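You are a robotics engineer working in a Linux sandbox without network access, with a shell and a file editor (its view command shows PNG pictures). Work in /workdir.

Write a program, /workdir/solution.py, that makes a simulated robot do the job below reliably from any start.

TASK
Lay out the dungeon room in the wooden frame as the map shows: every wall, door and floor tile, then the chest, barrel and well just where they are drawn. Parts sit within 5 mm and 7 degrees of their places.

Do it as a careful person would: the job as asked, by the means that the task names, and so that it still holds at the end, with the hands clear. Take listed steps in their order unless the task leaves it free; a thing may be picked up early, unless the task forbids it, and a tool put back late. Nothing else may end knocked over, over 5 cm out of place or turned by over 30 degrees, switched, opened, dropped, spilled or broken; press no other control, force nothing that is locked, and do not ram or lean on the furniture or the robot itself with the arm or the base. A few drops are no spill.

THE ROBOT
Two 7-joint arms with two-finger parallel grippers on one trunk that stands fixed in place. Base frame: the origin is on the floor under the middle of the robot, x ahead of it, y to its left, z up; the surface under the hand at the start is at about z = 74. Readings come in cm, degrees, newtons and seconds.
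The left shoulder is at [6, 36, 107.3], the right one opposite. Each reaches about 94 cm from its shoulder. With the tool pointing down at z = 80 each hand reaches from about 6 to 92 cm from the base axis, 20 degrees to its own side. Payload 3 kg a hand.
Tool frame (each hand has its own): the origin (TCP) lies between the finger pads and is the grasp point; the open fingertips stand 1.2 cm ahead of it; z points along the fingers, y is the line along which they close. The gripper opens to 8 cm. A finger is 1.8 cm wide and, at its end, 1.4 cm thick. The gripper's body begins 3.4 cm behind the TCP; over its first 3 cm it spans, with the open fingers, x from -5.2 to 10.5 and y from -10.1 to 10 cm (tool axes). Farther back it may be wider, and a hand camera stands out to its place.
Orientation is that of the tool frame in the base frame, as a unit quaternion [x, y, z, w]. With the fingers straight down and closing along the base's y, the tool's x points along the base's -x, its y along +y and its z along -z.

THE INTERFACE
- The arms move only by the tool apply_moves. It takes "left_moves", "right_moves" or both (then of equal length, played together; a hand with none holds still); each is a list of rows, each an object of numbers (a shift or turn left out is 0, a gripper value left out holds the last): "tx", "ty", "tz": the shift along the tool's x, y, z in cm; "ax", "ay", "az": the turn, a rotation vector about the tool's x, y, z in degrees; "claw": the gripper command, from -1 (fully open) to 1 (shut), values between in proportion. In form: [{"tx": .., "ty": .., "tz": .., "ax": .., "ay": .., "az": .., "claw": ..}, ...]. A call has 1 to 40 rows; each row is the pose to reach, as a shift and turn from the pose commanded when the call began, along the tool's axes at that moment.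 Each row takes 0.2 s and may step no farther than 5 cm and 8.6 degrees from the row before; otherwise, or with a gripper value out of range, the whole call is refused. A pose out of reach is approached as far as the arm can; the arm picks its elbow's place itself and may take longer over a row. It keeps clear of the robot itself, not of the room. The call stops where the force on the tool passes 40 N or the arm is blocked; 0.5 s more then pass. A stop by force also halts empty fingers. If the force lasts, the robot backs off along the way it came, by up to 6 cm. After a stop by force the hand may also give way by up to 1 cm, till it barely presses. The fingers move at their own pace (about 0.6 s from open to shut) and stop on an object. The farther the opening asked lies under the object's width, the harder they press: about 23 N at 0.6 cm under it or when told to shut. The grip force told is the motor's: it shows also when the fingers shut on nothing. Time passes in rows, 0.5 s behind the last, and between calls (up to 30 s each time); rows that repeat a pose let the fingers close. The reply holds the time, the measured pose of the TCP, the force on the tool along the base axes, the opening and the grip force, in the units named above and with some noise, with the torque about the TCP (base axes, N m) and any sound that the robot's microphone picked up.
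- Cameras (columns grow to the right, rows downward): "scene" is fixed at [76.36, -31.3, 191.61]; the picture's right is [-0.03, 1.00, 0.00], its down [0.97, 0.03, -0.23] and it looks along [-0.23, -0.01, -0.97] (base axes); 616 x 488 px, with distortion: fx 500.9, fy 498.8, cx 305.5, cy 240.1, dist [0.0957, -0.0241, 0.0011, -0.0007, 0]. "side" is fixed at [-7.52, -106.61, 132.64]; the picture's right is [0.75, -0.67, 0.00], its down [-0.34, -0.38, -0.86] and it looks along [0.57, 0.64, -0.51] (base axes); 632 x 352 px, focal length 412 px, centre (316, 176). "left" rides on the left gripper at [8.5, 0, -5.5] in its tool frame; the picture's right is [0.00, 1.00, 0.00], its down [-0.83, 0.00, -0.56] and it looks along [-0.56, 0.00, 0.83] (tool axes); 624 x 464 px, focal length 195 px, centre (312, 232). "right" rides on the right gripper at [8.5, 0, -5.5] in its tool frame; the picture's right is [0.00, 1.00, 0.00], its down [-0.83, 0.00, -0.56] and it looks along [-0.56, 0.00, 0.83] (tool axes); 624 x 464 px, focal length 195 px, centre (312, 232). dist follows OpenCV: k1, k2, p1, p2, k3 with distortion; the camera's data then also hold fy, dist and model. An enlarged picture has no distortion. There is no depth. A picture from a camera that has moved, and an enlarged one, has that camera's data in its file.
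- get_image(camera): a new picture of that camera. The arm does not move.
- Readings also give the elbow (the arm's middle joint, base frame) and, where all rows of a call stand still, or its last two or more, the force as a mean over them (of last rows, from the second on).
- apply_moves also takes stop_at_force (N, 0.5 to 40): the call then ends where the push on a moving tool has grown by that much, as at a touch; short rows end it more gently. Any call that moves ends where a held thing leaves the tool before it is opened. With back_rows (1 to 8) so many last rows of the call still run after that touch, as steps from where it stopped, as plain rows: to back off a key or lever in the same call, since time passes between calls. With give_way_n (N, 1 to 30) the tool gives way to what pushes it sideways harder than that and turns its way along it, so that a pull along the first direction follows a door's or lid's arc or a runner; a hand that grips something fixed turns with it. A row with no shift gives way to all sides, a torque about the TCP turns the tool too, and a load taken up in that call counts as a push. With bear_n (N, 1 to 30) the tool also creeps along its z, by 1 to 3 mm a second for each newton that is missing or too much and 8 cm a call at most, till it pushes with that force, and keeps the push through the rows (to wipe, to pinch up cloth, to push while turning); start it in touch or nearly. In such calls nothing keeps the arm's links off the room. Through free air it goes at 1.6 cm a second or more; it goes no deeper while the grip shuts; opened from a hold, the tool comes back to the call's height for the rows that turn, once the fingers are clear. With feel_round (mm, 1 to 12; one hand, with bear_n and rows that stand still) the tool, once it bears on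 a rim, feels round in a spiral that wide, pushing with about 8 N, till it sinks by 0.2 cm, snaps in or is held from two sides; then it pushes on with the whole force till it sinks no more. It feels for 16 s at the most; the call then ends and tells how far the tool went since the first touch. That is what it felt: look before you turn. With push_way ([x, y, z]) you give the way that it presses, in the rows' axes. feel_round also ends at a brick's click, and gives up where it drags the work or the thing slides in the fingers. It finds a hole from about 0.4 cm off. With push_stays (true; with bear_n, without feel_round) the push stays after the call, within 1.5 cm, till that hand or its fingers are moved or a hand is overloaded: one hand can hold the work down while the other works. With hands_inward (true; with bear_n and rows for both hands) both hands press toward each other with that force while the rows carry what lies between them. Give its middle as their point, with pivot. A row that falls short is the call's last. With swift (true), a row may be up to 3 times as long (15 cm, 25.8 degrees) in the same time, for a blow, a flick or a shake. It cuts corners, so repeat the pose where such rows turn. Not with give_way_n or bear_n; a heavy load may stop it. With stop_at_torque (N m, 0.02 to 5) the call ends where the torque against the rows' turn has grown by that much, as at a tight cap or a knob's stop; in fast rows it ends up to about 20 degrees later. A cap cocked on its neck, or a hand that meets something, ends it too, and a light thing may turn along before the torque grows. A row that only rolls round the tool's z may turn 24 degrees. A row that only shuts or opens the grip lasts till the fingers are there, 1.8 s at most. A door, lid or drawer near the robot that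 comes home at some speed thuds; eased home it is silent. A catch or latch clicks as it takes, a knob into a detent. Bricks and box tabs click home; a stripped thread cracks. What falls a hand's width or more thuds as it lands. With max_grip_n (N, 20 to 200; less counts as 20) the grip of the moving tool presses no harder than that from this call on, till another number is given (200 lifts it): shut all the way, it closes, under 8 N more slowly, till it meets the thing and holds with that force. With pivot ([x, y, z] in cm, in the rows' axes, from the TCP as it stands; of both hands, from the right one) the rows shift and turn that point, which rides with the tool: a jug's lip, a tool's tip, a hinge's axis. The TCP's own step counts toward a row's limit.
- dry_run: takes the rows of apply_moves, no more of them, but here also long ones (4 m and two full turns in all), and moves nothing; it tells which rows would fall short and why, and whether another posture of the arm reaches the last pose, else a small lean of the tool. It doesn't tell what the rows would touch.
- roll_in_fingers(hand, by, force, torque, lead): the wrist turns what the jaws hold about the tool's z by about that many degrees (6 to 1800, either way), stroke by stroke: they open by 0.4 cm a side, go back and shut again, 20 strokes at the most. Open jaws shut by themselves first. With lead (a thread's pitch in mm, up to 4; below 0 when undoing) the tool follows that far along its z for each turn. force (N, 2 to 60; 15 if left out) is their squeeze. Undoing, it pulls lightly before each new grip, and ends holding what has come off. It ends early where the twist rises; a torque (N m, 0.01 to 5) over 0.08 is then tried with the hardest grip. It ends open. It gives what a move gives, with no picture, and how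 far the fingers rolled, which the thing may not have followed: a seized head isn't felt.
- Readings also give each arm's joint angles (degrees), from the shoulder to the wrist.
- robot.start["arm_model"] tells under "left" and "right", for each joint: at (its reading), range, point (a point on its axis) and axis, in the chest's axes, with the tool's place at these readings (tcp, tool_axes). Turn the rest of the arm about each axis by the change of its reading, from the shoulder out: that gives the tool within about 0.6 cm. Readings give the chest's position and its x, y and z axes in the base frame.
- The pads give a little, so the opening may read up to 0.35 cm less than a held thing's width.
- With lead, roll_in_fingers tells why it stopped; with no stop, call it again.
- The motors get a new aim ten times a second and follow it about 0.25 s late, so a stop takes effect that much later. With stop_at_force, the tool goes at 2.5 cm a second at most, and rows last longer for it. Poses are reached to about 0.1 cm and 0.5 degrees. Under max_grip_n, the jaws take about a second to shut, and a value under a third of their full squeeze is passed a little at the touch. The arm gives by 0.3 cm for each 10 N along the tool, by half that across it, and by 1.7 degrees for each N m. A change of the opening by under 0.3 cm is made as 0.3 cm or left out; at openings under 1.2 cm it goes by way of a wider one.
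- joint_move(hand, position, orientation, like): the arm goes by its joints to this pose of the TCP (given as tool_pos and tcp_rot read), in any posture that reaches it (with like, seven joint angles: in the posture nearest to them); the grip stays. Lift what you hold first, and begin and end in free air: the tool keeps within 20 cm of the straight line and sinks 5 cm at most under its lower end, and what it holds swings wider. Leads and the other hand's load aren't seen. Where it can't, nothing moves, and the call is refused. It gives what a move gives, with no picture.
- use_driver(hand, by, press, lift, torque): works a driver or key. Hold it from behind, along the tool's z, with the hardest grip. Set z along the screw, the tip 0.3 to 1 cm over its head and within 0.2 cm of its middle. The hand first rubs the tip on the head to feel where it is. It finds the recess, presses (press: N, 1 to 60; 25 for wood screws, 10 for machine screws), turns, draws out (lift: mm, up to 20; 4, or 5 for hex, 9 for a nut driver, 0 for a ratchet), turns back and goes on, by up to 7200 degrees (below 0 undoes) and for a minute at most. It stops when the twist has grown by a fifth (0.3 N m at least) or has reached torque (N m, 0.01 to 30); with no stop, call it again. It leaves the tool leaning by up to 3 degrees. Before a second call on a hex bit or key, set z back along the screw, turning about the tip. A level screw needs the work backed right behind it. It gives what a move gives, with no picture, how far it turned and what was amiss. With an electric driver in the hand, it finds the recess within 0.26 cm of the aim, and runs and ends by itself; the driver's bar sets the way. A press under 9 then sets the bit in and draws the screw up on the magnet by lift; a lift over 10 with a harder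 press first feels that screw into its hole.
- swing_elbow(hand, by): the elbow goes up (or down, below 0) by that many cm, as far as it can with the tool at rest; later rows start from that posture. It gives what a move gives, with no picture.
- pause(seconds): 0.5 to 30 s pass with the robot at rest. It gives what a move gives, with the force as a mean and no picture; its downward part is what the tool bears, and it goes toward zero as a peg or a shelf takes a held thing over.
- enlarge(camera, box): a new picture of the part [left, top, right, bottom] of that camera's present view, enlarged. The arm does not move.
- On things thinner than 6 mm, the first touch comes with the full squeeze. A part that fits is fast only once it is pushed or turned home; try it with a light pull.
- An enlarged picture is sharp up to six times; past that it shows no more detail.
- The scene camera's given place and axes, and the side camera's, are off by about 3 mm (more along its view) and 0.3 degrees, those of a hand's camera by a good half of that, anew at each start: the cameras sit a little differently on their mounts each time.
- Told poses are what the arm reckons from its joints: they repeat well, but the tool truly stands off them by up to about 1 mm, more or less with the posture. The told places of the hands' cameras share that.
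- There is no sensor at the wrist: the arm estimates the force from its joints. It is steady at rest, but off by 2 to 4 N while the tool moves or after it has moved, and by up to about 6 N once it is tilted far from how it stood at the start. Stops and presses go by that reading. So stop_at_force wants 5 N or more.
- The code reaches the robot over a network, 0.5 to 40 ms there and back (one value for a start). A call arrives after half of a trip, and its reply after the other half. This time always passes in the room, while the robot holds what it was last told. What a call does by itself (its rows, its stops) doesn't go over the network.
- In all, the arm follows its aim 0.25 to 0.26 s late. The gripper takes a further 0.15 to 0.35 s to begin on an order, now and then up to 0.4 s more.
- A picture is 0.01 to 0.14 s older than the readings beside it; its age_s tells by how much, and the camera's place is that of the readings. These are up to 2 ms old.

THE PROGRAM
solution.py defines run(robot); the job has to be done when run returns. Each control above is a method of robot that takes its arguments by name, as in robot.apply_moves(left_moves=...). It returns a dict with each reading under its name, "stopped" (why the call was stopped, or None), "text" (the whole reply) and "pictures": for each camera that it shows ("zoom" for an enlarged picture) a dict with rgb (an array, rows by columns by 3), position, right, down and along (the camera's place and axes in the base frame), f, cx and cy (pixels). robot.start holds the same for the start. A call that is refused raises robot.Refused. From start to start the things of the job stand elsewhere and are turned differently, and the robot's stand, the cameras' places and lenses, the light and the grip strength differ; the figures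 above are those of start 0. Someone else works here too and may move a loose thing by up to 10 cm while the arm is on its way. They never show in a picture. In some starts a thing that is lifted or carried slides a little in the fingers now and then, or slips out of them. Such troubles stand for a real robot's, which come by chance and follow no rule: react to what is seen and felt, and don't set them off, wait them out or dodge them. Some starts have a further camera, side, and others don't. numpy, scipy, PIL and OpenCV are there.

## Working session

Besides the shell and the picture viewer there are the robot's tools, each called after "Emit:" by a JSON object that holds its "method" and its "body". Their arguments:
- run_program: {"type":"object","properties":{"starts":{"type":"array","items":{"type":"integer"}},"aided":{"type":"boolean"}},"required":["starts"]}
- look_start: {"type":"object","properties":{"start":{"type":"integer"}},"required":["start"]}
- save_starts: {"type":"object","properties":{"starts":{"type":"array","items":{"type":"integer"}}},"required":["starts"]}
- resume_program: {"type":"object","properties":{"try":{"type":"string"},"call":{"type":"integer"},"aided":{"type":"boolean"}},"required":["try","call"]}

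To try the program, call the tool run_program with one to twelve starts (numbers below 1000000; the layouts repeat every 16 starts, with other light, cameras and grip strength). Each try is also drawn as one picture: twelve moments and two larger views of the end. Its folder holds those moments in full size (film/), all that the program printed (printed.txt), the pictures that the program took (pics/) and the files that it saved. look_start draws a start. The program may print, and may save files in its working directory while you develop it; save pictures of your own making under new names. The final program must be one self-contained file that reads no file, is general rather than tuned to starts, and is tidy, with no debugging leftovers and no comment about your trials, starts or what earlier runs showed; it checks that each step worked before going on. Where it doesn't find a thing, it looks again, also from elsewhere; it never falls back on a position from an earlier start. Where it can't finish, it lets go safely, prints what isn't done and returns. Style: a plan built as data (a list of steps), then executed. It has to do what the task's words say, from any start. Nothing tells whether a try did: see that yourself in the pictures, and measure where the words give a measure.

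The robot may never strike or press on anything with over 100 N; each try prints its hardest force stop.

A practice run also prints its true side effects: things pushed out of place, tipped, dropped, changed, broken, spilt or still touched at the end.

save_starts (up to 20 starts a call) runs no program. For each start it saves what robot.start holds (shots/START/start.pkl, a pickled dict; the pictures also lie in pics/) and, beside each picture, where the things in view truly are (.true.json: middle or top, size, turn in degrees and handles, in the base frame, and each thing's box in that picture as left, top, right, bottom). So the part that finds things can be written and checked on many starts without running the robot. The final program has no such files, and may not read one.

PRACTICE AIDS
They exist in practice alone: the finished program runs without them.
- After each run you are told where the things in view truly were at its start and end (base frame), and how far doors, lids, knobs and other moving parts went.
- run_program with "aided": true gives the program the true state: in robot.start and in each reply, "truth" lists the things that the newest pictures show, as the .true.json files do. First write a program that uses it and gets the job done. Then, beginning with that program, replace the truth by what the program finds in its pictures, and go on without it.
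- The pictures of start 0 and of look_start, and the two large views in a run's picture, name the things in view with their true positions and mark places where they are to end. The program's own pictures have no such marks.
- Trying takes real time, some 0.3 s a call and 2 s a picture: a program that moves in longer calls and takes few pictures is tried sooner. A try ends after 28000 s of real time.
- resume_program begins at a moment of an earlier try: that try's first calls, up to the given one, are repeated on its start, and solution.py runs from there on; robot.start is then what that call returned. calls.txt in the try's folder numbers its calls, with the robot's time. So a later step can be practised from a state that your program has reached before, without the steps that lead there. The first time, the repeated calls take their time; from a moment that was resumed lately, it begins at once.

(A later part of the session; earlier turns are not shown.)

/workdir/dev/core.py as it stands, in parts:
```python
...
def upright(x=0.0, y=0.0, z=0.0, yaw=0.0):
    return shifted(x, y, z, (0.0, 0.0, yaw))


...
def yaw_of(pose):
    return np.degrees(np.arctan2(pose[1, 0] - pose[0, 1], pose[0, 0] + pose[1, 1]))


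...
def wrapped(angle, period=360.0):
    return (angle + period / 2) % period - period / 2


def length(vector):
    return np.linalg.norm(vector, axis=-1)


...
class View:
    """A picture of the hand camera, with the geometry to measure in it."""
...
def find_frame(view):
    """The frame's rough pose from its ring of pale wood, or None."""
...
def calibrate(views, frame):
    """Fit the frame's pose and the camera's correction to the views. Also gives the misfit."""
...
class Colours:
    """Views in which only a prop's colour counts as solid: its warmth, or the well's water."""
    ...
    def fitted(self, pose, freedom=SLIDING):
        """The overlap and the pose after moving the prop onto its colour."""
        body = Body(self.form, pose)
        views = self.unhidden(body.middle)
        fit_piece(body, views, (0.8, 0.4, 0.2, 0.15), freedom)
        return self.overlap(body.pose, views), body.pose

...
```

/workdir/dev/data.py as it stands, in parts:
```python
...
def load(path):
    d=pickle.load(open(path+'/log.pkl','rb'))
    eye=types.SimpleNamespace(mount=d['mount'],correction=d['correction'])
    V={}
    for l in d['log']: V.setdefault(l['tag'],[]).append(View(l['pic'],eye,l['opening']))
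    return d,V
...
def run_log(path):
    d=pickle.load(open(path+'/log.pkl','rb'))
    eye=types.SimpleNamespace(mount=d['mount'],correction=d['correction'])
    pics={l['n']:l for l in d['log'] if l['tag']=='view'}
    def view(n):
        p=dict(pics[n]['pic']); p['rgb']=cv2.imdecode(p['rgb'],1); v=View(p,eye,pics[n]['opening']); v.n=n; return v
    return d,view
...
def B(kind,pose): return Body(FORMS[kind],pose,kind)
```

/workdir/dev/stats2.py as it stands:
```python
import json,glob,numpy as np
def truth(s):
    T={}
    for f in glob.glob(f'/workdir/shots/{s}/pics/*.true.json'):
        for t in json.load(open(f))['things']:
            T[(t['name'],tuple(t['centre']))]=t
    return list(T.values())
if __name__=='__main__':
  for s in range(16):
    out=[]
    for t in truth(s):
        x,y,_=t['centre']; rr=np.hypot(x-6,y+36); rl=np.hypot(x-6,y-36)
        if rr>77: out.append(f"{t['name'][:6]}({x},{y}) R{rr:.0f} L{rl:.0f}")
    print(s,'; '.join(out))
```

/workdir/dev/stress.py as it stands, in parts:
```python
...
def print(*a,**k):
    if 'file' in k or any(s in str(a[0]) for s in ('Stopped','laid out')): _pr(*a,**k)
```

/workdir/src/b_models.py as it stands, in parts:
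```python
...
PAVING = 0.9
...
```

```bash
cd /workdir; cat src/k_work.py
```

```text
# ---------------------------------------------------------------------------- looking and handling

def orient(arm, eye):
    """Find and measure the frame and the map. Returns the scene and what the map shows."""
    def look_from(pose, points=None):
        if stopped := arm.move(pose):
            raise Stuck(stopped)
        arm.square_elbow()
        return eye.look(points)

    for x, y in ((48, -36), (50, -22), (48, -50), (56, -36)):
        views = [look_from(hand_pose((x, y, TABLE_ABOUT + 28)))]
        frame = find_frame(views[0])
        if frame is not None:
            break
    else:
        raise Stuck("the frame was not found")
    rim = carried(frame, corners(grown(FRAME.blocks[0], 0.8)))
    for yaw, x, lean in ((-90, 0, 0), (0, -4, -28), (0, 0, 0), (90, 0, 0), (180, 0, 0)):
        views.append(look_from(frame @ hand_pose((x, 0, 14), yaw, lean), rim))
    for x, y, z in ((-5, 6, 29), (-9, 0, 27), (-7, 14, 27), (-7, -8, 30)):
        views.append(look_from(frame @ hand_pose((x, y, z), 0, 40)))
        frame, eye.correction, misfit = calibrate(views, frame)
        board = find_board(views[-1])
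        if board is not None and misfit < 0.6:
            view = eye.look(carried(board, PLAN_CORNERS * 1.15))
            board = find_board(view)
            if board is not None and (drawing := read_map(view, board)):
                return Scene(frame, board), drawing
    raise Stuck("the map could not be read")


@dataclass
class Hold:
    """A piece in the fingers."""
    piece: Body
    grasp: Grasp
    hand: np.ndarray        # the hand's pose in the piece's axes, as last seen


class Worker:
    """Looks at pieces and handles them, and keeps the scene up to date."""

    # Where the hand looks over the mat from: radius and bearing from the shoulder, turn and lean.
    LOOKOUTS = ([(34, bearing, 0, 0) for bearing in (-56, -28, 0, 28, 56)]
                + [(52, bearing, 0, 0) for bearing in (48, 18, -18, -48)]
                + [(64, -36, 0, 0), (64, 32, 0, 0)]
                + [(74, bearing, 180, -18) for bearing in (35, 17, -20, -38)])

    def __init__(self, arm, eye, scene):
        self.arm, self.eye, self.scene = arm, eye, scene
        self.planner = Planner(scene, arm)
        self.hold = None

    def lost(self, piece, what):
        """Note that the piece has to be looked for. Returns the trouble to raise."""
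        self.scene.lose(piece)
        return Trouble(f"the {piece.kind} {what}", piece.middle)

    # ---- moving

    def feel(self):
        """Keep the held piece with the hand, and notice when it is gone."""
        if hold := self.hold:
            hold.piece.pose = self.arm.pose @ inverse(hold.hand)
            if self.arm.opening < hold.grasp.width - 0.65 or self.arm.dropped:
                self.hold = None
                raise self.lost(hold.piece, "slipped out of the fingers")

    def press(self, *goals, **options):
        """Move where a stop is no trouble. Returns why it stopped early, or None."""
        stopped = self.arm.move(*goals, **options)
        self.feel()
        return stopped

    def move(self, *goals, **options):
        if stopped := self.press(*goals, **options):
            raise Trouble(stopped, self.arm.pose[:3, 3])

    def route(self, goal, opening=None):
        poses = self.planner.route(goal, max(self.arm.opening, opening or 0), self.hold and self.hold.piece)
        if poses is None:
            raise Trouble("there is no free way for the hand")
        return poses

    def go(self, goal, opening=None):
        if not self.hold:
            self.unwind()
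        self.move(*self.route(goal, opening), opening=opening, step=2.8 if self.hold else 4.5)
        self.arm.square_elbow()
        self.feel()

    def unwind(self):
        """If the arm has wound up, bring it back to an easy posture, high over the table."""
        if self.arm.wound:
            self.press(*self.route(self.arm.home))
            if length((self.arm.pose - self.arm.home)[:3, 3]) < 12:
                self.arm.unwind()
                self.feel()

    def rise(self):
        """Go straight up till the fingers are over the walls."""
        clear = self.scene.table + FRAME_FLOOR + WALL_TOP + TIP + 0.8
        if self.arm.pose[2, 3] < clear:
            self.move(at_height(self.arm.pose, clear), step=1.5)

    # ---- looking

    def look_from(self, poses, points=None):
        """A view from the first of these poses that the hand can get to, or None."""
        for pose in poses:
            if self.planner.is_free(pose, 2.5) and self.planner.route(pose, WIDE_OPEN):
                self.go(pose, WIDE_OPEN)
                return self.eye.look(points)
        return None

    def close_up(self, piece, margin=1.0):
        return self.eye.look(carried(piece.pose, corners(grown(piece.form.bounds, margin))))

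    def look_over_mat(self, shift):
        arm, table = self.arm, self.scene.table
        views = [self.look_from(hand_pose(arm.around(radius - back, bearing + shift, table + z),
                                          bearing + shift + turn, lean)
                                for back, z in ((0, 26), (4, 30)))
                 for radius, bearing, turn, lean in self.LOOKOUTS]
        return [view for view in views if view]

    def look_at_faces(self, piece, side):
        """A view in which a face of the piece's wall shows, or None."""
        return self.look_from(piece.pose @ upright(yaw=side * yaw) @ hand_pose((x, 0, 13), 0, lean)
                              for x, lean in ((-1, 0), (2, -15), (-6, 20), (7, -35))
                              for yaw in (90, 60, -90, -120))

    def inspect(self, place):
        """Measure the heights around a place from three sides, and revise the scene by them."""
        arm, relief = self.arm, Relief(self.scene.table)
        bearing = arm.bearing(place)
        radius = np.clip(length((place - arm.shoulder)[:2]), 34, 70)
        turns = sorted((-90, 20, 130), reverse=bool(arm.roll(arm.pose) > 0))
        for turn in turns:
            first = self.look_from(hand_pose(arm.around(radius - back, bearing, relief.table + 16 + up),
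                                             bearing + turn)
                                   for back, up in ((0, 0), (3, 1), (6, 2), (10, 4), (15, 6)))
            if first:
                middle, views = arm.pose, [first]
                for x, y in ((-1.0, 1.75), (-1.0, -1.75), (2.0, 0.0)):
                    self.move(middle @ shifted(x, y))
                    views.append(self.eye.look())
                relief.add(views)
        if relief.views:
            self.scene.revise(relief, place)

    def confirm(self, piece, view):
        """See that the piece, and those by it, stand as they are thought to."""
        scene, before = self.scene, piece.pose
        if scene.fit(piece, [view], (0.5, 0.25, 0.15)) < 0.55:
            piece.pose = before
            if not piece.inspected:
                raise self.lost(piece, "is not where it was seen")
        elif not piece.inspected and (spot := scene.surprise(view, piece.place)) is not None:
            piece.inspected = True
            raise Trouble(f"something by the {piece.kind} has moved", spot)

    def look_at_held(self):
        view = self.close_up(self.hold.piece)
        self.feel()
        return view

    def shifted_too_far(self):
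        self.press(self.arm.pose)
        return Trouble(f"the {self.hold.piece.kind} has shifted too far in the fingers")

    def watch(self):
        """See how the held tile lies in the fingers now."""
        hold, view = self.hold, self.look_at_held()
        pose, likeness = hold.piece.skin.find(view, hold.piece, view.hand, *Skin.IN_FINGERS)
        if likeness < Skin.ALIKE:
            raise self.shifted_too_far()
        hold.piece.pose, hold.hand = pose, inverse(pose) @ view.hand

    def find_again(self, piece, motions):
        """See where a piece that was let go or pushed lies now."""
        view = self.close_up(piece)
        pose, likeness = piece.skin.find(view, piece, view.hand, *motions)
        if likeness < Skin.ALIKE:
            raise self.lost(piece, "is not where it was left")
        piece.pose = pose

    # ---- handling

    def take(self, piece, grasp):
        arm, scene = self.arm, self.scene
        self.go(self.planner.backed_off(piece.pose @ grasp.before), grasp.opening)
        if scene.on_mat(piece):
            self.confirm(piece, self.eye.look())
        piece.inspected, hand = False, piece.pose @ grasp.before
        above = self.planner.backed_off(hand)
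        if not (stopped := arm.move(above, above, hand, stop_at_force=10)):
            arm.grip(0)
        if stopped or not -0.45 < arm.opening - grasp.width < 0.35:
            arm.grip(grasp.opening)
            arm.move(above, step=1.5)
            raise self.lost(piece, "was not between the fingers")
        scene.loose.remove(piece)
        piece.former.append(piece.place)
        self.hold = Hold(piece, grasp, grasp.pose)
        if not grasp.square:
            self.feel()

    def memorise(self):
        """Measure the piece that was just gripped on the mat, and note how it looks."""
        hold = self.hold
        view = self.close_up(hold.piece)
        if self.scene.fit(hold.piece, [view], (0.4, 0.2, 0.1)) < 0.55:
            self.let_go()
            raise self.lost(hold.piece, "is not gripped as planned")
        hold.hand, hold.piece.skin = inverse(hold.piece.pose) @ view.hand, Skin(view, hold.piece)

    def let_go(self):
        hold, self.hold = self.hold, None
        self.scene.loose.append(hold.piece)
        self.arm.grip(min(hold.grasp.width + 0.8, WIDE_OPEN))
        self.rise()

    def seat(self, way, bias):
        """Bring the held piece down a way into the frame. Returns whether it sits at the end."""
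        hold = self.hold
        self.watch()
        if length(turn_of(inverse(hold.grasp.pose) @ hold.hand)) > 20 or not self.planner.allows(hold, way):
            raise self.shifted_too_far()
        far, near, low, last = (shifted(*bias * way.outward) @ pose for pose in way.hands(hold.hand))
        self.press(far, far, near, near, low, low, last, raised(last, -0.08), step=0.3, stop_at_force=9)
        self.watch()
        return hold.piece.is_at(way.poses[-1], 0.3, 0.22, 4.0)

    def put_tile(self, way):
        """Set the held tile into the frame, let it go and see that it stays."""
        hold, piece = self.hold, self.hold.piece
        self.memorise()
        self.go(way.hands(hold.hand)[0])
        for bias in (0.03, 0.13, -0.07, 0.2):
            if self.seat(way, bias):
                break
            far = way.hands(hold.hand)[0]
            self.move(*[at_height(self.arm.pose, far[2, 3])] * 2, far, step=0.5)
        else:
            raise Trouble(f"the {piece.kind} does not go down", piece.place)
        self.let_go()
        piece.pose = upright(*piece.place[:2], way.level, yaw_of(piece.pose))
        self.find_again(piece, Skin.LET_GO)

    def put_prop(self, way):
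        """Stand the held prop in the room, let it go and see where it stays."""
        hold, prop = self.hold, self.hold.piece
        self.memorise()
        above, *_, last = way.hands(hold.hand)
        self.go(above)
        colours = self.scene.colours(prop, [self.look_at_held()])
        if colours.overlap(prop.pose, colours.views) < Colours.ALIKE <= colours.fitted(prop.pose)[0]:
            raise self.shifted_too_far()
        self.press(above, above, raised(last, -0.08), step=0.3, stop_at_force=9)
        self.let_go()
        prop.pose = way.poses[-1]
        overlap, prop.pose = self.scene.colours(prop, [self.close_up(prop, 2.0)]).fitted(prop.pose)
        if overlap < Colours.ALIKE or not prop.is_at(way.poses[-1], *IN_PLACE):
            raise self.lost(prop, "does not stand where it was left")

    def put_down(self, way):
        """Lower the held piece onto the mat, let it go and see how it stands."""
        piece, (above, last) = self.hold.piece, way.hands(self.hold.hand)
        self.go(above)
        self.press(raised(last, -0.3), step=0.25, stop_at_force=8)
        self.let_go()
        piece.pose = way.poses[-1]
        if tilt_of(piece.pose) > 1:
            raise self.lost(piece, "is let go on its edge or side")
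        self.confirm(piece, self.close_up(piece, 2.5))

    def carry_out(self, move):
        hand = move.piece.pose @ move.grasp.before
        try:
            self.take(move.piece, move.grasp)
            put_in = self.put_prop if move.piece.kind in PROPS else self.put_tile
            (put_in if move.way.precise else self.put_down)(move.way)
        except Trouble:
            self.planner.note_setback(move, hand)
            raise

    def set_aside(self, piece):
        """Carry the piece to a free spot, else drag it; or first move what is in the way of that."""
        blocked = []
        while blocked.count(piece) < 2:
            move = piece not in blocked and self.planner.move_aside(piece) or self.planner.drag(piece)
            if not move:
                break
            if move.blockers:
                blocked.append(piece)
                piece = move.blockers[0]
            elif isinstance(move, Move):
                return self.carry_out(move)
            else:
                self.drag(move)
                raise self.lost(piece, "was dragged, as it could not be taken where it lay")
        raise self.lost(piece, "cannot be taken where it lies")

    def drag(self, drag):
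        piece, before = drag.piece, drag.piece.middle
        self.go(self.planner.backed_off(drag.hand), 0)
        if self.scene.on_mat(piece):
            self.confirm(piece, self.eye.look())
        hand = shifted(*piece.middle - before) @ drag.hand
        above = self.planner.backed_off(hand)
        self.move(above, above, raised(hand, 0.6), stop_at_force=10)
        self.press(raised(hand, -0.6), step=0.1, stop_at_force=6)
        hand = raised(self.arm.pose, -0.12)
        self.press(hand, hand, shifted(*drag.shift) @ hand, step=0.4, stop_at_force=20)
        piece.former.append(piece.place)
        piece.pose = shifted(*(self.arm.pose - hand)[:2, 3]) @ piece.pose
        self.move(raised(self.arm.pose, 0.6), self.planner.backed_off(self.arm.pose), step=1.0)

    def lay_down(self):
        """Put the held piece on a free spot of the mat, as near to upright as the hand allows."""
        self.unwind()
        piece = self.hold.piece
        for landing in landings(piece):
            ways = sorted(self.planner.ways_aside(piece, landing),
                          key=lambda way: way.cost + length(turn_of(inverse(piece.pose) @ way.poses[0])) / 90)
            for way in ways:
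                poses = way.hands(self.hold.hand)
                if (hand_tilt(poses[0]) < MOST_TILT and self.planner.allows(self.hold, way)
                        and self.planner.route(poses[0], self.arm.opening, piece) and self.arm.reaches(*poses)):
                    return self.put_down(way)
        self.put_down_here()
        raise self.lost(piece, "found no room on the mat")

    def put_down_here(self):
        """Lower the held piece till it meets something, and let it go."""
        self.press(raised(self.arm.pose, self.scene.table - self.hold.piece.bottom),
                   step=0.25, stop_at_force=6)
        self.let_go()

    def free_tile(self, tile, shift):
        """Draw a floor tile that the fingers cannot get behind by its top, or else take it out again."""
        drag = shift is not None and self.planner.drag_at(tile, tile.place + PAVING * UP, [(shift, [])])
        if drag and not drag.blockers:
            self.drag(drag)
            raise Trouble(f"the {tile.kind} was drawn by its top", tile.place)
        self.scene.loosen(tile, tile.pose)
        self.set_aside(tile)

    def push(self, tile, goal):
        """Slide a floor tile with the fingertips, along the side on which it is farthest off.

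        One that rides on a neighbour is pushed off it, by its raised edge and from over the walls.
        """
        if not (rides := tilt_of(tile.pose) > 5):
            tile.pose = upright(*tile.place[:2], goal[2, 3], yaw_of(tile.pose))
        miss, askew = goal[:3, 3] - tile.place, wrapped(yaw_of(inverse(goal) @ tile.pose), 90)
        direction = max((side * goal[:3, axis] for axis in (0, 1) for side in (-1, 1)),
                        key=(tile.pose[:3, 2] if rides else miss).dot)
        height, run_up, beyond = (1.45, 1.2, 0.3) if rides else (0.25, 0.6 + abs(askew) / 25, 0.0)
        ahead, shift = direction * (HALF + FINGER_WIDTH / 2), direction * (direction @ miss + beyond)
        tips = tile.place - ahead + (miss[2] + height + TIP) * UP
        for turn in (0, 180):
            yaw = np.degrees(np.arctan2(direction[1], direction[0])) + turn
            start, end = hand_pose(tips - run_up * direction, yaw), hand_pose(tips + shift, yaw)
            blockers = self.scene.blockers(hands([start], 1.5), -0.1)
            if blockers is not None and self.arm.leeway(start) > 0:
                break
        else:
            return self.free_tile(tile, None if rides or abs(askew) > 5 else miss)
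        if blockers:
            return self.set_aside(blockers[0])
        self.go(raised(start, 3.0), 1.5)
        tile.skin = Skin(self.close_up(tile), tile)
        self.move(start, stop_at_force=10)
        self.press(end, step=0.25, stop_at_force=10)
        reached, back = self.arm.pose[:3, 3] + ahead, shifted(*-0.4 * direction) @ self.arm.pose
        self.move(back, back, raised(back, 3.0), step=1.0)
        tile.pose = upright(*(tile.place + shift)[:2], goal[2, 3], yaw_of(tile.pose) - askew)
        inner = carried(tile.pose, tile.form.probes)
        if rides or any(other.gap_to(inner) < 0 for other in self.scene.laid if other is not tile):
            raise Trouble(f"the {tile.kind} was pushed off or against a neighbour", tile.place)
        self.find_again(tile, Skin.SLID)
        # Whatever it looks like, the tile cannot lie where the fingers have been.
        tile.pose = shifted(*direction * max(direction @ (reached - tile.place), 0)) @ tile.pose
```

```bash
cd /workdir; grep -n "IN_PLACE" src/*.py; grep -n "def is_at" -A14 src/*.py; grep -n "class Colours" -A75 src/g_paint.py; grep -n "def calibrate" -A50 src/e_frame.py; grep -n "class Eye" -A40 src/d_view.py; ls runs/038_start149/pics | head -24
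```

```text
src/j_plan.py:7:IN_PLACE = (0.38, 0.3, 5.5)  # how far off its place a piece may seem: sideways, upward, turned
src/k_work.py:267:        if overlap < Colours.ALIKE or not prop.is_at(way.poses[-1], *IN_PLACE):
src/l_job.py:68:            bounds = (FINGER_ROOM + 1, 0.7, 15) if Push(lay) in self.plan else IN_PLACE
src/b_models.py:172:    def is_at(self, pose, sideways, upward, turn):
src/b_models.py-173-        """Whether it is that near to the pose, or to one in which it would look the same."""
src/b_models.py-174-        miss = inverse(pose) @ self.pose
src/b_models.py-175-        yaw = wrapped(yaw_of(miss), self.form.period or 1)
src/b_models.py-176-        return (length(miss[:2, 3]) < sideways and abs(miss[2, 3]) < upward
src/b_models.py-177-                and max(abs(yaw), tilt_of(miss)) < turn)
src/b_models.py-178-
src/b_models.py-179-    def as_fallen(self, pose):
src/b_models.py-180-        """The lying pose or its twin, so that the top lies as before, or else the way that it has travelled."""
src/b_models.py-181-        centre = self.form.bounds.mean(0)
src/b_models.py-182-        way = self.pose[:3, 2] + unit(carried(pose, centre) - self.former[-1]) / 2
src/b_models.py-183-        return pose if pose[:3, 2] @ way > 0 else pose @ about(centre, shifted(turn=(180, 0, 0)))
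src/b_models.py-184-
src/b_models.py-185-    def touches(self, other, margin):
src/b_models.py-186-        if other.gap_to(self.place[None]) > self.form.reach + margin:
5:class Colours:
6-    """Views in which only a prop's colour counts as solid: its warmth, or the well's water."""
7-
8-    ALIKE = 0.7
9-
10-    def __init__(self, prop, views, others, place):
11-        self.prop_form, self.form = prop.form, WATER if prop.form is WELL else prop.form
12-        self.others = others
13-        lookalikes = joined(body.solids for body in others if body.form is MAP)
14-        if self.form is not WATER:
15-            lookalikes += joined(body.solids for body in others if body.form in (CHEST, BARREL))
16-            lookalikes += [carried(body.pose, corners(grown(block, 0.15))) for body in others
17-                           for block in FRAME.blocks[1:] if body.form is FRAME]
18-        self.views = [(self.tinted(view, view.scale(place)), view.clear * (1 - view.cover(lookalikes)))
19-                      for view in views]
20-
21-    def tinted(self, view, scale):
22-        red, green, blue = view.logs
23-        margin = (np.minimum(blue - red - 0.55, 2.5 * (blue - green - 0.14)) if self.form is WATER
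24-                  else red - blue - 0.2)
25-        twin = copy(view)
26-        twin.solid = np.clip(0.5 + margin / 0.3, 0, 1)
27-        for operation, radius in ((cv2.MORPH_OPEN, 0.07), (cv2.MORPH_CLOSE, 0.16)):
28-            twin.solid = cv2.morphologyEx(twin.solid, operation, disc(radius * scale + 0.5))
29-        return twin
30-
31-    def unhidden(self, point):
32-        """The views, without what stands between them and this point."""
33-        def hiding(view):
34-            return [solid for body in self.others for solid in body.solids
35-                    if solid[:, 2].max() > point[2] and body.form is not MAP
36-                    and length((solid.mean(0) - view.place)[:2]) < length((point - view.place)[:2])]
37-
38-        return [(view, usable * (1 - view.cover(hiding(view)))) for view, usable in self.views]
39-
40-    def overlap(self, pose, views):
41-        """How well the prop in this pose and the colour around it cover each other, up to 1."""
42-        def share(areas):
43-            both, either = np.sum(areas, axis=0)
44-            return both / max(either, 1.0 + len(areas) / 2)
45-
46-        body, areas = Body(self.form, pose), []
47-        around = carried(pose, corners(grown(self.form.bounds, 0.5)))
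48-        for view, usable in views:
49-            near = (view.cover([around]) > 0) & (usable > 0)
50-            inside, shown = view.cover(body.solids)[near] > 0, view.solid[near] > 0.5
51-            areas.append(np.sum([inside & shown, inside | shown], axis=1) / view.scale(body.place) ** 2)
52-        glaring = self.form is WATER and len(areas) > 2     # one view of the water may show the lamp
53-        return max(map(share, itertools.combinations(areas, len(areas) - glaring)))
54-
55-    def fitted(self, pose, freedom=SLIDING):
56-        """The overlap and the pose after moving the prop onto its colour."""
57-        body = Body(self.form, pose)
58-        views = self.unhidden(body.middle)
59-        fit_piece(body, views, (0.8, 0.4, 0.2, 0.15), freedom)
60-        return self.overlap(body.pose, views), body.pose
61-
62-    def spots(self, place, table):
63-        """The points near the place at which most views show a small patch of the colour."""
64-        def patches(view, usable):
65-            shown, scale = view.solid * usable, view.scale(place)
66-            wide = cv2.morphologyEx(view.solid, cv2.MORPH_OPEN, np.ones((int(4.5 * scale),) * 2))
67-            return blurred(shown * (1 - wide), 0.6 * scale)
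68-
69-        points = lattice(spaced(-20, 20, 0.5) + place[0], spaced(-20, 20, 0.5) + place[1],
70-                         spaced(1, 9, 0.5) + table)
71-        votes = sum(sample(patches(view, usable), view.project(points)) for view, usable in self.views)
72-        merits = votes - points[:, 2] / 50 - length((points - place)[:, :2]) / 30
73-        return points[spread_out(points, np.where(votes > 0.6, merits, -np.inf), 2.5, 3)]
74-
75-    def guesses(self, spot, level):
76-        """The likeliest poses in which the prop rests on the level with its colour at the spot."""
77-        def placed(pose):
78-            shift = (spot - Body(self.form, pose).middle)[:2]
79-            return shifted(*shift, level - Body(self.prop_form, pose).bottom) @ pose
80-
50:def calibrate(views, frame):
51-    """Fit the frame's pose and the camera's correction to the views. Also gives the misfit."""
52-    def unpack(values):
53-        correction = shifted(*values[4:7], values[7:])
54-        for view in views:
55-            view.pose = view.told @ correction
56-        return frame @ upright(*values[:4]), correction
57-
58-    def misfit(values):
59-        pose, _ = unpack(values)
60-        offsets = [((view.project(carried(pose, points)) - pixels) * normals).sum(1)
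61-                   for view, points, pixels, normals in matches]
62-        return np.concatenate(offsets + [values[4:7] / 0.2, values[7:] / 0.2])
63-
64-    values = np.zeros(10)
65-    for reach in (0.8, 0.4, 0.2, 0.12):
66-        pose, _ = unpack(values)
67-        matches = []
68-        for view, (points, direction, slope) in itertools.product(views, frame_lines()):
69-            seen, pixels, normals = match_line(view, carried(pose, points),
70-                                               pose[:3, :3] @ direction, slope, reach)
71-            matches.append((view, points[seen], pixels[seen], normals[seen]))
72-        values = least_squares(misfit, values, loss="cauchy", f_scale=0.4 + 2 * reach).x
73-    return *unpack(values), np.median(np.abs(misfit(values)))
74-
75-
76-PLAN_CORNERS = np.array([(-1, 1, 0), (1, 1, 0), (1, -1, 0), (-1, -1, 0)]) * PLAN_SIDE / 2
77-
78-
79-def find_board(view):
80-    """The map's pose from the dark outline of its plan, or None. Its x is right and its y up."""
81-    *_, blue = view.logs
82-    paper = cv2.dilate(blue, disc(view.focal / 30))
83-    ink = (blue < paper - 0.6) & (paper > np.log(80)) & (view.solid > 0.5) & (view.clear > 0)
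84-    for blob in blobs(ink, 400)[:8]:
85-        hull = cv2.convexHull(np.argwhere(blob)[:, ::-1].astype(np.float32))
86-        quad = cv2.approxPolyDP(hull, 0.02 * cv2.arcLength(hull, True), True)[:, 0]
87-        if len(quad) != 4 or not 0.1 < blob.sum() / cv2.contourArea(hull) < 0.4:
88-            continue
89-        quad = sharpened_quad(quad, blob)
90-        quad = np.roll(quad, -np.argmax([view.rays(quad[k] / 2 + quad[(k + 1) % 4] / 2)[2]
91-                                         for k in range(4)]), axis=0)
92-        _, turn, shift = cv2.solvePnP(PLAN_CORNERS, (quad - view.centre) / view.focal, np.eye(3),
93-                                      None, flags=cv2.SOLVEPNP_IPPE_SQUARE)
94-        board = view.pose @ shifted(*shift.ravel(), np.degrees(turn.ravel()))
95-        foot = carried(board, (0.0, MAP_FOOT, 0.0))
96-        error = length(view.project(carried(board, PLAN_CORNERS)) - quad).max()
97-        if error < 3 and abs(foot[2] - TABLE_ABOUT) < 3 and 30 < tilt_of(board) < 95:
98-            return board
99-    return None
100-
136:class Eye:
137-    """The camera on a hand. Its told pose is a little off; correction makes up for that."""
138-
139-    def __init__(self, robot, arm):
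140-        self.robot, self.arm = robot, arm
141-        self.whole = robot.start["pictures"][arm.hand]
142-        self.mount = inverse(arm.pose) @ camera_pose(self.whole)
143-        self.correction = np.eye(4)
144-
145-    def look(self, points=None):
146-        """A picture, enlarged to the given points or to all that lies beyond the fingers."""
147-        size = np.array(self.whole["rgb"].shape[1::-1])
148-        if points is None:
149-            low, high = size * (0.165, 0.0), size * (0.835, 0.67)
150-        else:
151-            local = carried(inverse(self.arm.pose @ self.mount), points)
152-            pixels = self.whole["f"] * local[:, :2] / np.maximum(local[:, 2:], 0.2)
153-            pixels += self.whole["cx"], self.whole["cy"]
154-            half = size / 2 * np.clip((np.ptp(pixels, axis=0) / size).max(), 1 / 6, 1)
155-            middle = np.clip((pixels.min(0) + pixels.max(0)) / 2, half, size - half)
156-            low, high = middle - half, middle + half
157-        bounds = np.round(np.r_[low, high]).astype(int).tolist()
158-        reply = self.robot.enlarge(camera=self.arm.hand, box=bounds)
159-        view = View(reply["pictures"]["zoom"], self, self.arm.opening)
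160-        self.arm.agree_with(view.hand)
161-        return view
162-
000_left.json
000_left.png
000_right.json
000_right.png
000_scene.json
000_scene.png
000_side.json
000_side.png
003_zoom.json
003_zoom.png
006_zoom.json
006_zoom.png
008_zoom.json
008_zoom.png
010_zoom.json
010_zoom.png
013_zoom.json
013_zoom.png
016_zoom.json
016_zoom.png
019_zoom.json
019_zoom.png
020_zoom.json
020_zoom.png
```

```bash
cd /workdir; cat > dev/t63.py <<'E'
from data import *
import json
from multiprocessing import Pool
C={139:(61.23,-37.06),140:(61.22,-37.04),141:(61.31,-37.02),142:(61.28,-32.09),144:(61.24,-37.07),145:(66.23,-37.0),
   146:(61.21,-37.06),147:(61.27,-32.06),148:(61.24,-37.11),149:(66.26,-37.03)}
def one(s):
    c=C[s]
    fs=sorted(glob.glob(f'runs/038_start{s}/pics/*zoom.png'),key=lambda f:int(f.split('/')[-1].split('_')[0]))
    def pic(f):
        p=json.load(open(f[:-4]+'.json')); p['rgb']=cv2.imread(f)[...,::-1]; return p
    d,_=run_log(sorted(glob.glob('runs/037*'))[0])
    eye=types.SimpleNamespace(mount=d['mount'],correction=np.eye(4))
    vs=[View(pic(f),eye,8) for f in fs[:7]]
    frame,eye.correction,mis=calibrate(vs,find_frame(vs[0]))
    vs=[View(pic(f),eye,8) for f in fs[-12:]]
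    F=upright(c[0],c[1],frame[2,3],0); out=f'{s} frame-true {np.round((frame[:2,3]-c)*10,1)}'
    T=(('well',-2.585,-2.585,0),('barrel',-2.585,2.585,0),('chest',2.585,2.585,90))
    props={k:B(k,F@upright(x,y,PAVING,yaw)) for k,x,y,yaw in T}
    walls=[B('wall',F@upright(yaw=a)@upright(x,7.65,0)) for a in (0,90,180,270) for x in (-7.65,-2.55,2.55,7.65)]
    for k,b in props.items():
        col=Colours(b,vs,walls+[o for o in props.values() if o is not b],b.place)
        ov,pose=col.fitted(b.pose); m=(pose-b.pose)[:2,3]*10
        out+=f' | {k} {ov:.2f} ({m[0]:+.1f},{m[1]:+.1f}) {length(m):.1f}'+(f' {wrapped(yaw_of(pose)-90,180):+.1f}deg' if k=='chest' else '')
    return out
with Pool(3) as p: print('\n'.join(p.map(one,list(C))))
E
time python3 dev/t63.py
```

```text
139 frame-true [-0.4 -0.2] | well 0.93 (-0.4,-1.0) 1.1 | barrel 0.86 (+0.7,+1.5) 1.6 | chest 0.92 (+1.3,-0.4) 1.3 -1.8deg
140 frame-true [-0.4  1.4] | well 0.92 (-0.6,+0.9) 1.1 | barrel 0.88 (+0.1,+3.2) 3.2 | chest 0.93 (-0.0,+1.8) 1.8 -1.1deg
141 frame-true [-1.7  0.2] | well 0.93 (-0.4,-2.1) 2.1 | barrel 0.87 (-0.5,+0.9) 1.0 | chest 0.92 (-1.7,+0.2) 1.7 -1.1deg
142 frame-true [-0.4  0.4] | well 0.92 (-0.3,+1.9) 1.9 | barrel 0.80 (+0.1,+1.0) 1.0 | chest 0.92 (+0.7,+0.9) 1.1 -0.2deg
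144 frame-true [-0.9 -0.1] | well 0.91 (-0.1,+1.6) 1.6 | barrel 0.87 (+0.1,+1.1) 1.1 | chest 0.92 (-0.3,-0.3) 0.4 -1.1deg
145 frame-true [-0.7 -0. ] | well 0.92 (+0.0,-1.3) 1.3 | barrel 0.84 (-0.3,+1.5) 1.5 | chest 0.91 (+0.6,+0.9) 1.1 -0.5deg
146 frame-true [0.2 0.4] | well 0.93 (+0.2,+1.1) 1.1 | barrel 0.83 (-0.1,+1.3) 1.3 | chest 0.92 (+1.2,+0.3) 1.2 -0.6deg
147 frame-true [-0.4  0.9] | well 0.93 (+0.4,+1.6) 1.7 | barrel 0.86 (-0.6,+2.3) 2.4 | chest 0.93 (+0.2,+1.9) 1.9 -0.3deg
148 frame-true [-0.7  0.7] | well 0.92 (-0.9,+2.1) 2.3 | barrel 0.87 (-1.4,+2.3) 2.7 | chest 0.92 (-0.4,+1.1) 1.2 -0.2deg
149 frame-true [-1.4  0.7] | well 0.93 (-2.7,-1.3) 3.0 | barrel 0.83 (-0.6,+0.4) 0.7 | chest 0.92 (-0.5,+0.6) 0.8 +0.4deg
real	0m25.731s
user	0m41.905s
sys	0m5.177s
```

```bash
cd /workdir; cmp solution.py runs/038_start149/solution.py && echo "solution.py is the file that was run"; grep -c "slipped" runs/038_start*/printed.txt; cat runs/038_start*/printed.txt | grep -c slipped; cat runs/038_start*/printed.txt | grep -v "slipped" | sort | uniq -c
```

```text
solution.py is the file that was run
runs/038_start139/printed.txt:1
runs/038_start140/printed.txt:0
runs/038_start141/printed.txt:0
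runs/038_start142/printed.txt:3
runs/038_start144/printed.txt:3
runs/038_start145/printed.txt:2
runs/038_start146/printed.txt:0
runs/038_start147/printed.txt:1
runs/038_start148/printed.txt:4
runs/038_start149/printed.txt:4
18
     10 The room is laid out.
      1 picking up what fell: the door corner is let go on its edge or side
      1 picking up what fell: the wall is let go on its edge or side
      1 the barrel at (-2.6, 2.6): the barrel is not where it was seen
      1 the door at (2.5, -7.6): something by the door has moved
      1 the door corner at (7.6, 7.6): the door corner is not where it was left
      1 the flagstone at (-2.5, -2.5): the flagstone was not between the fingers
      1 the wall at (-2.5, 7.6): the wall is not where it was seen
```

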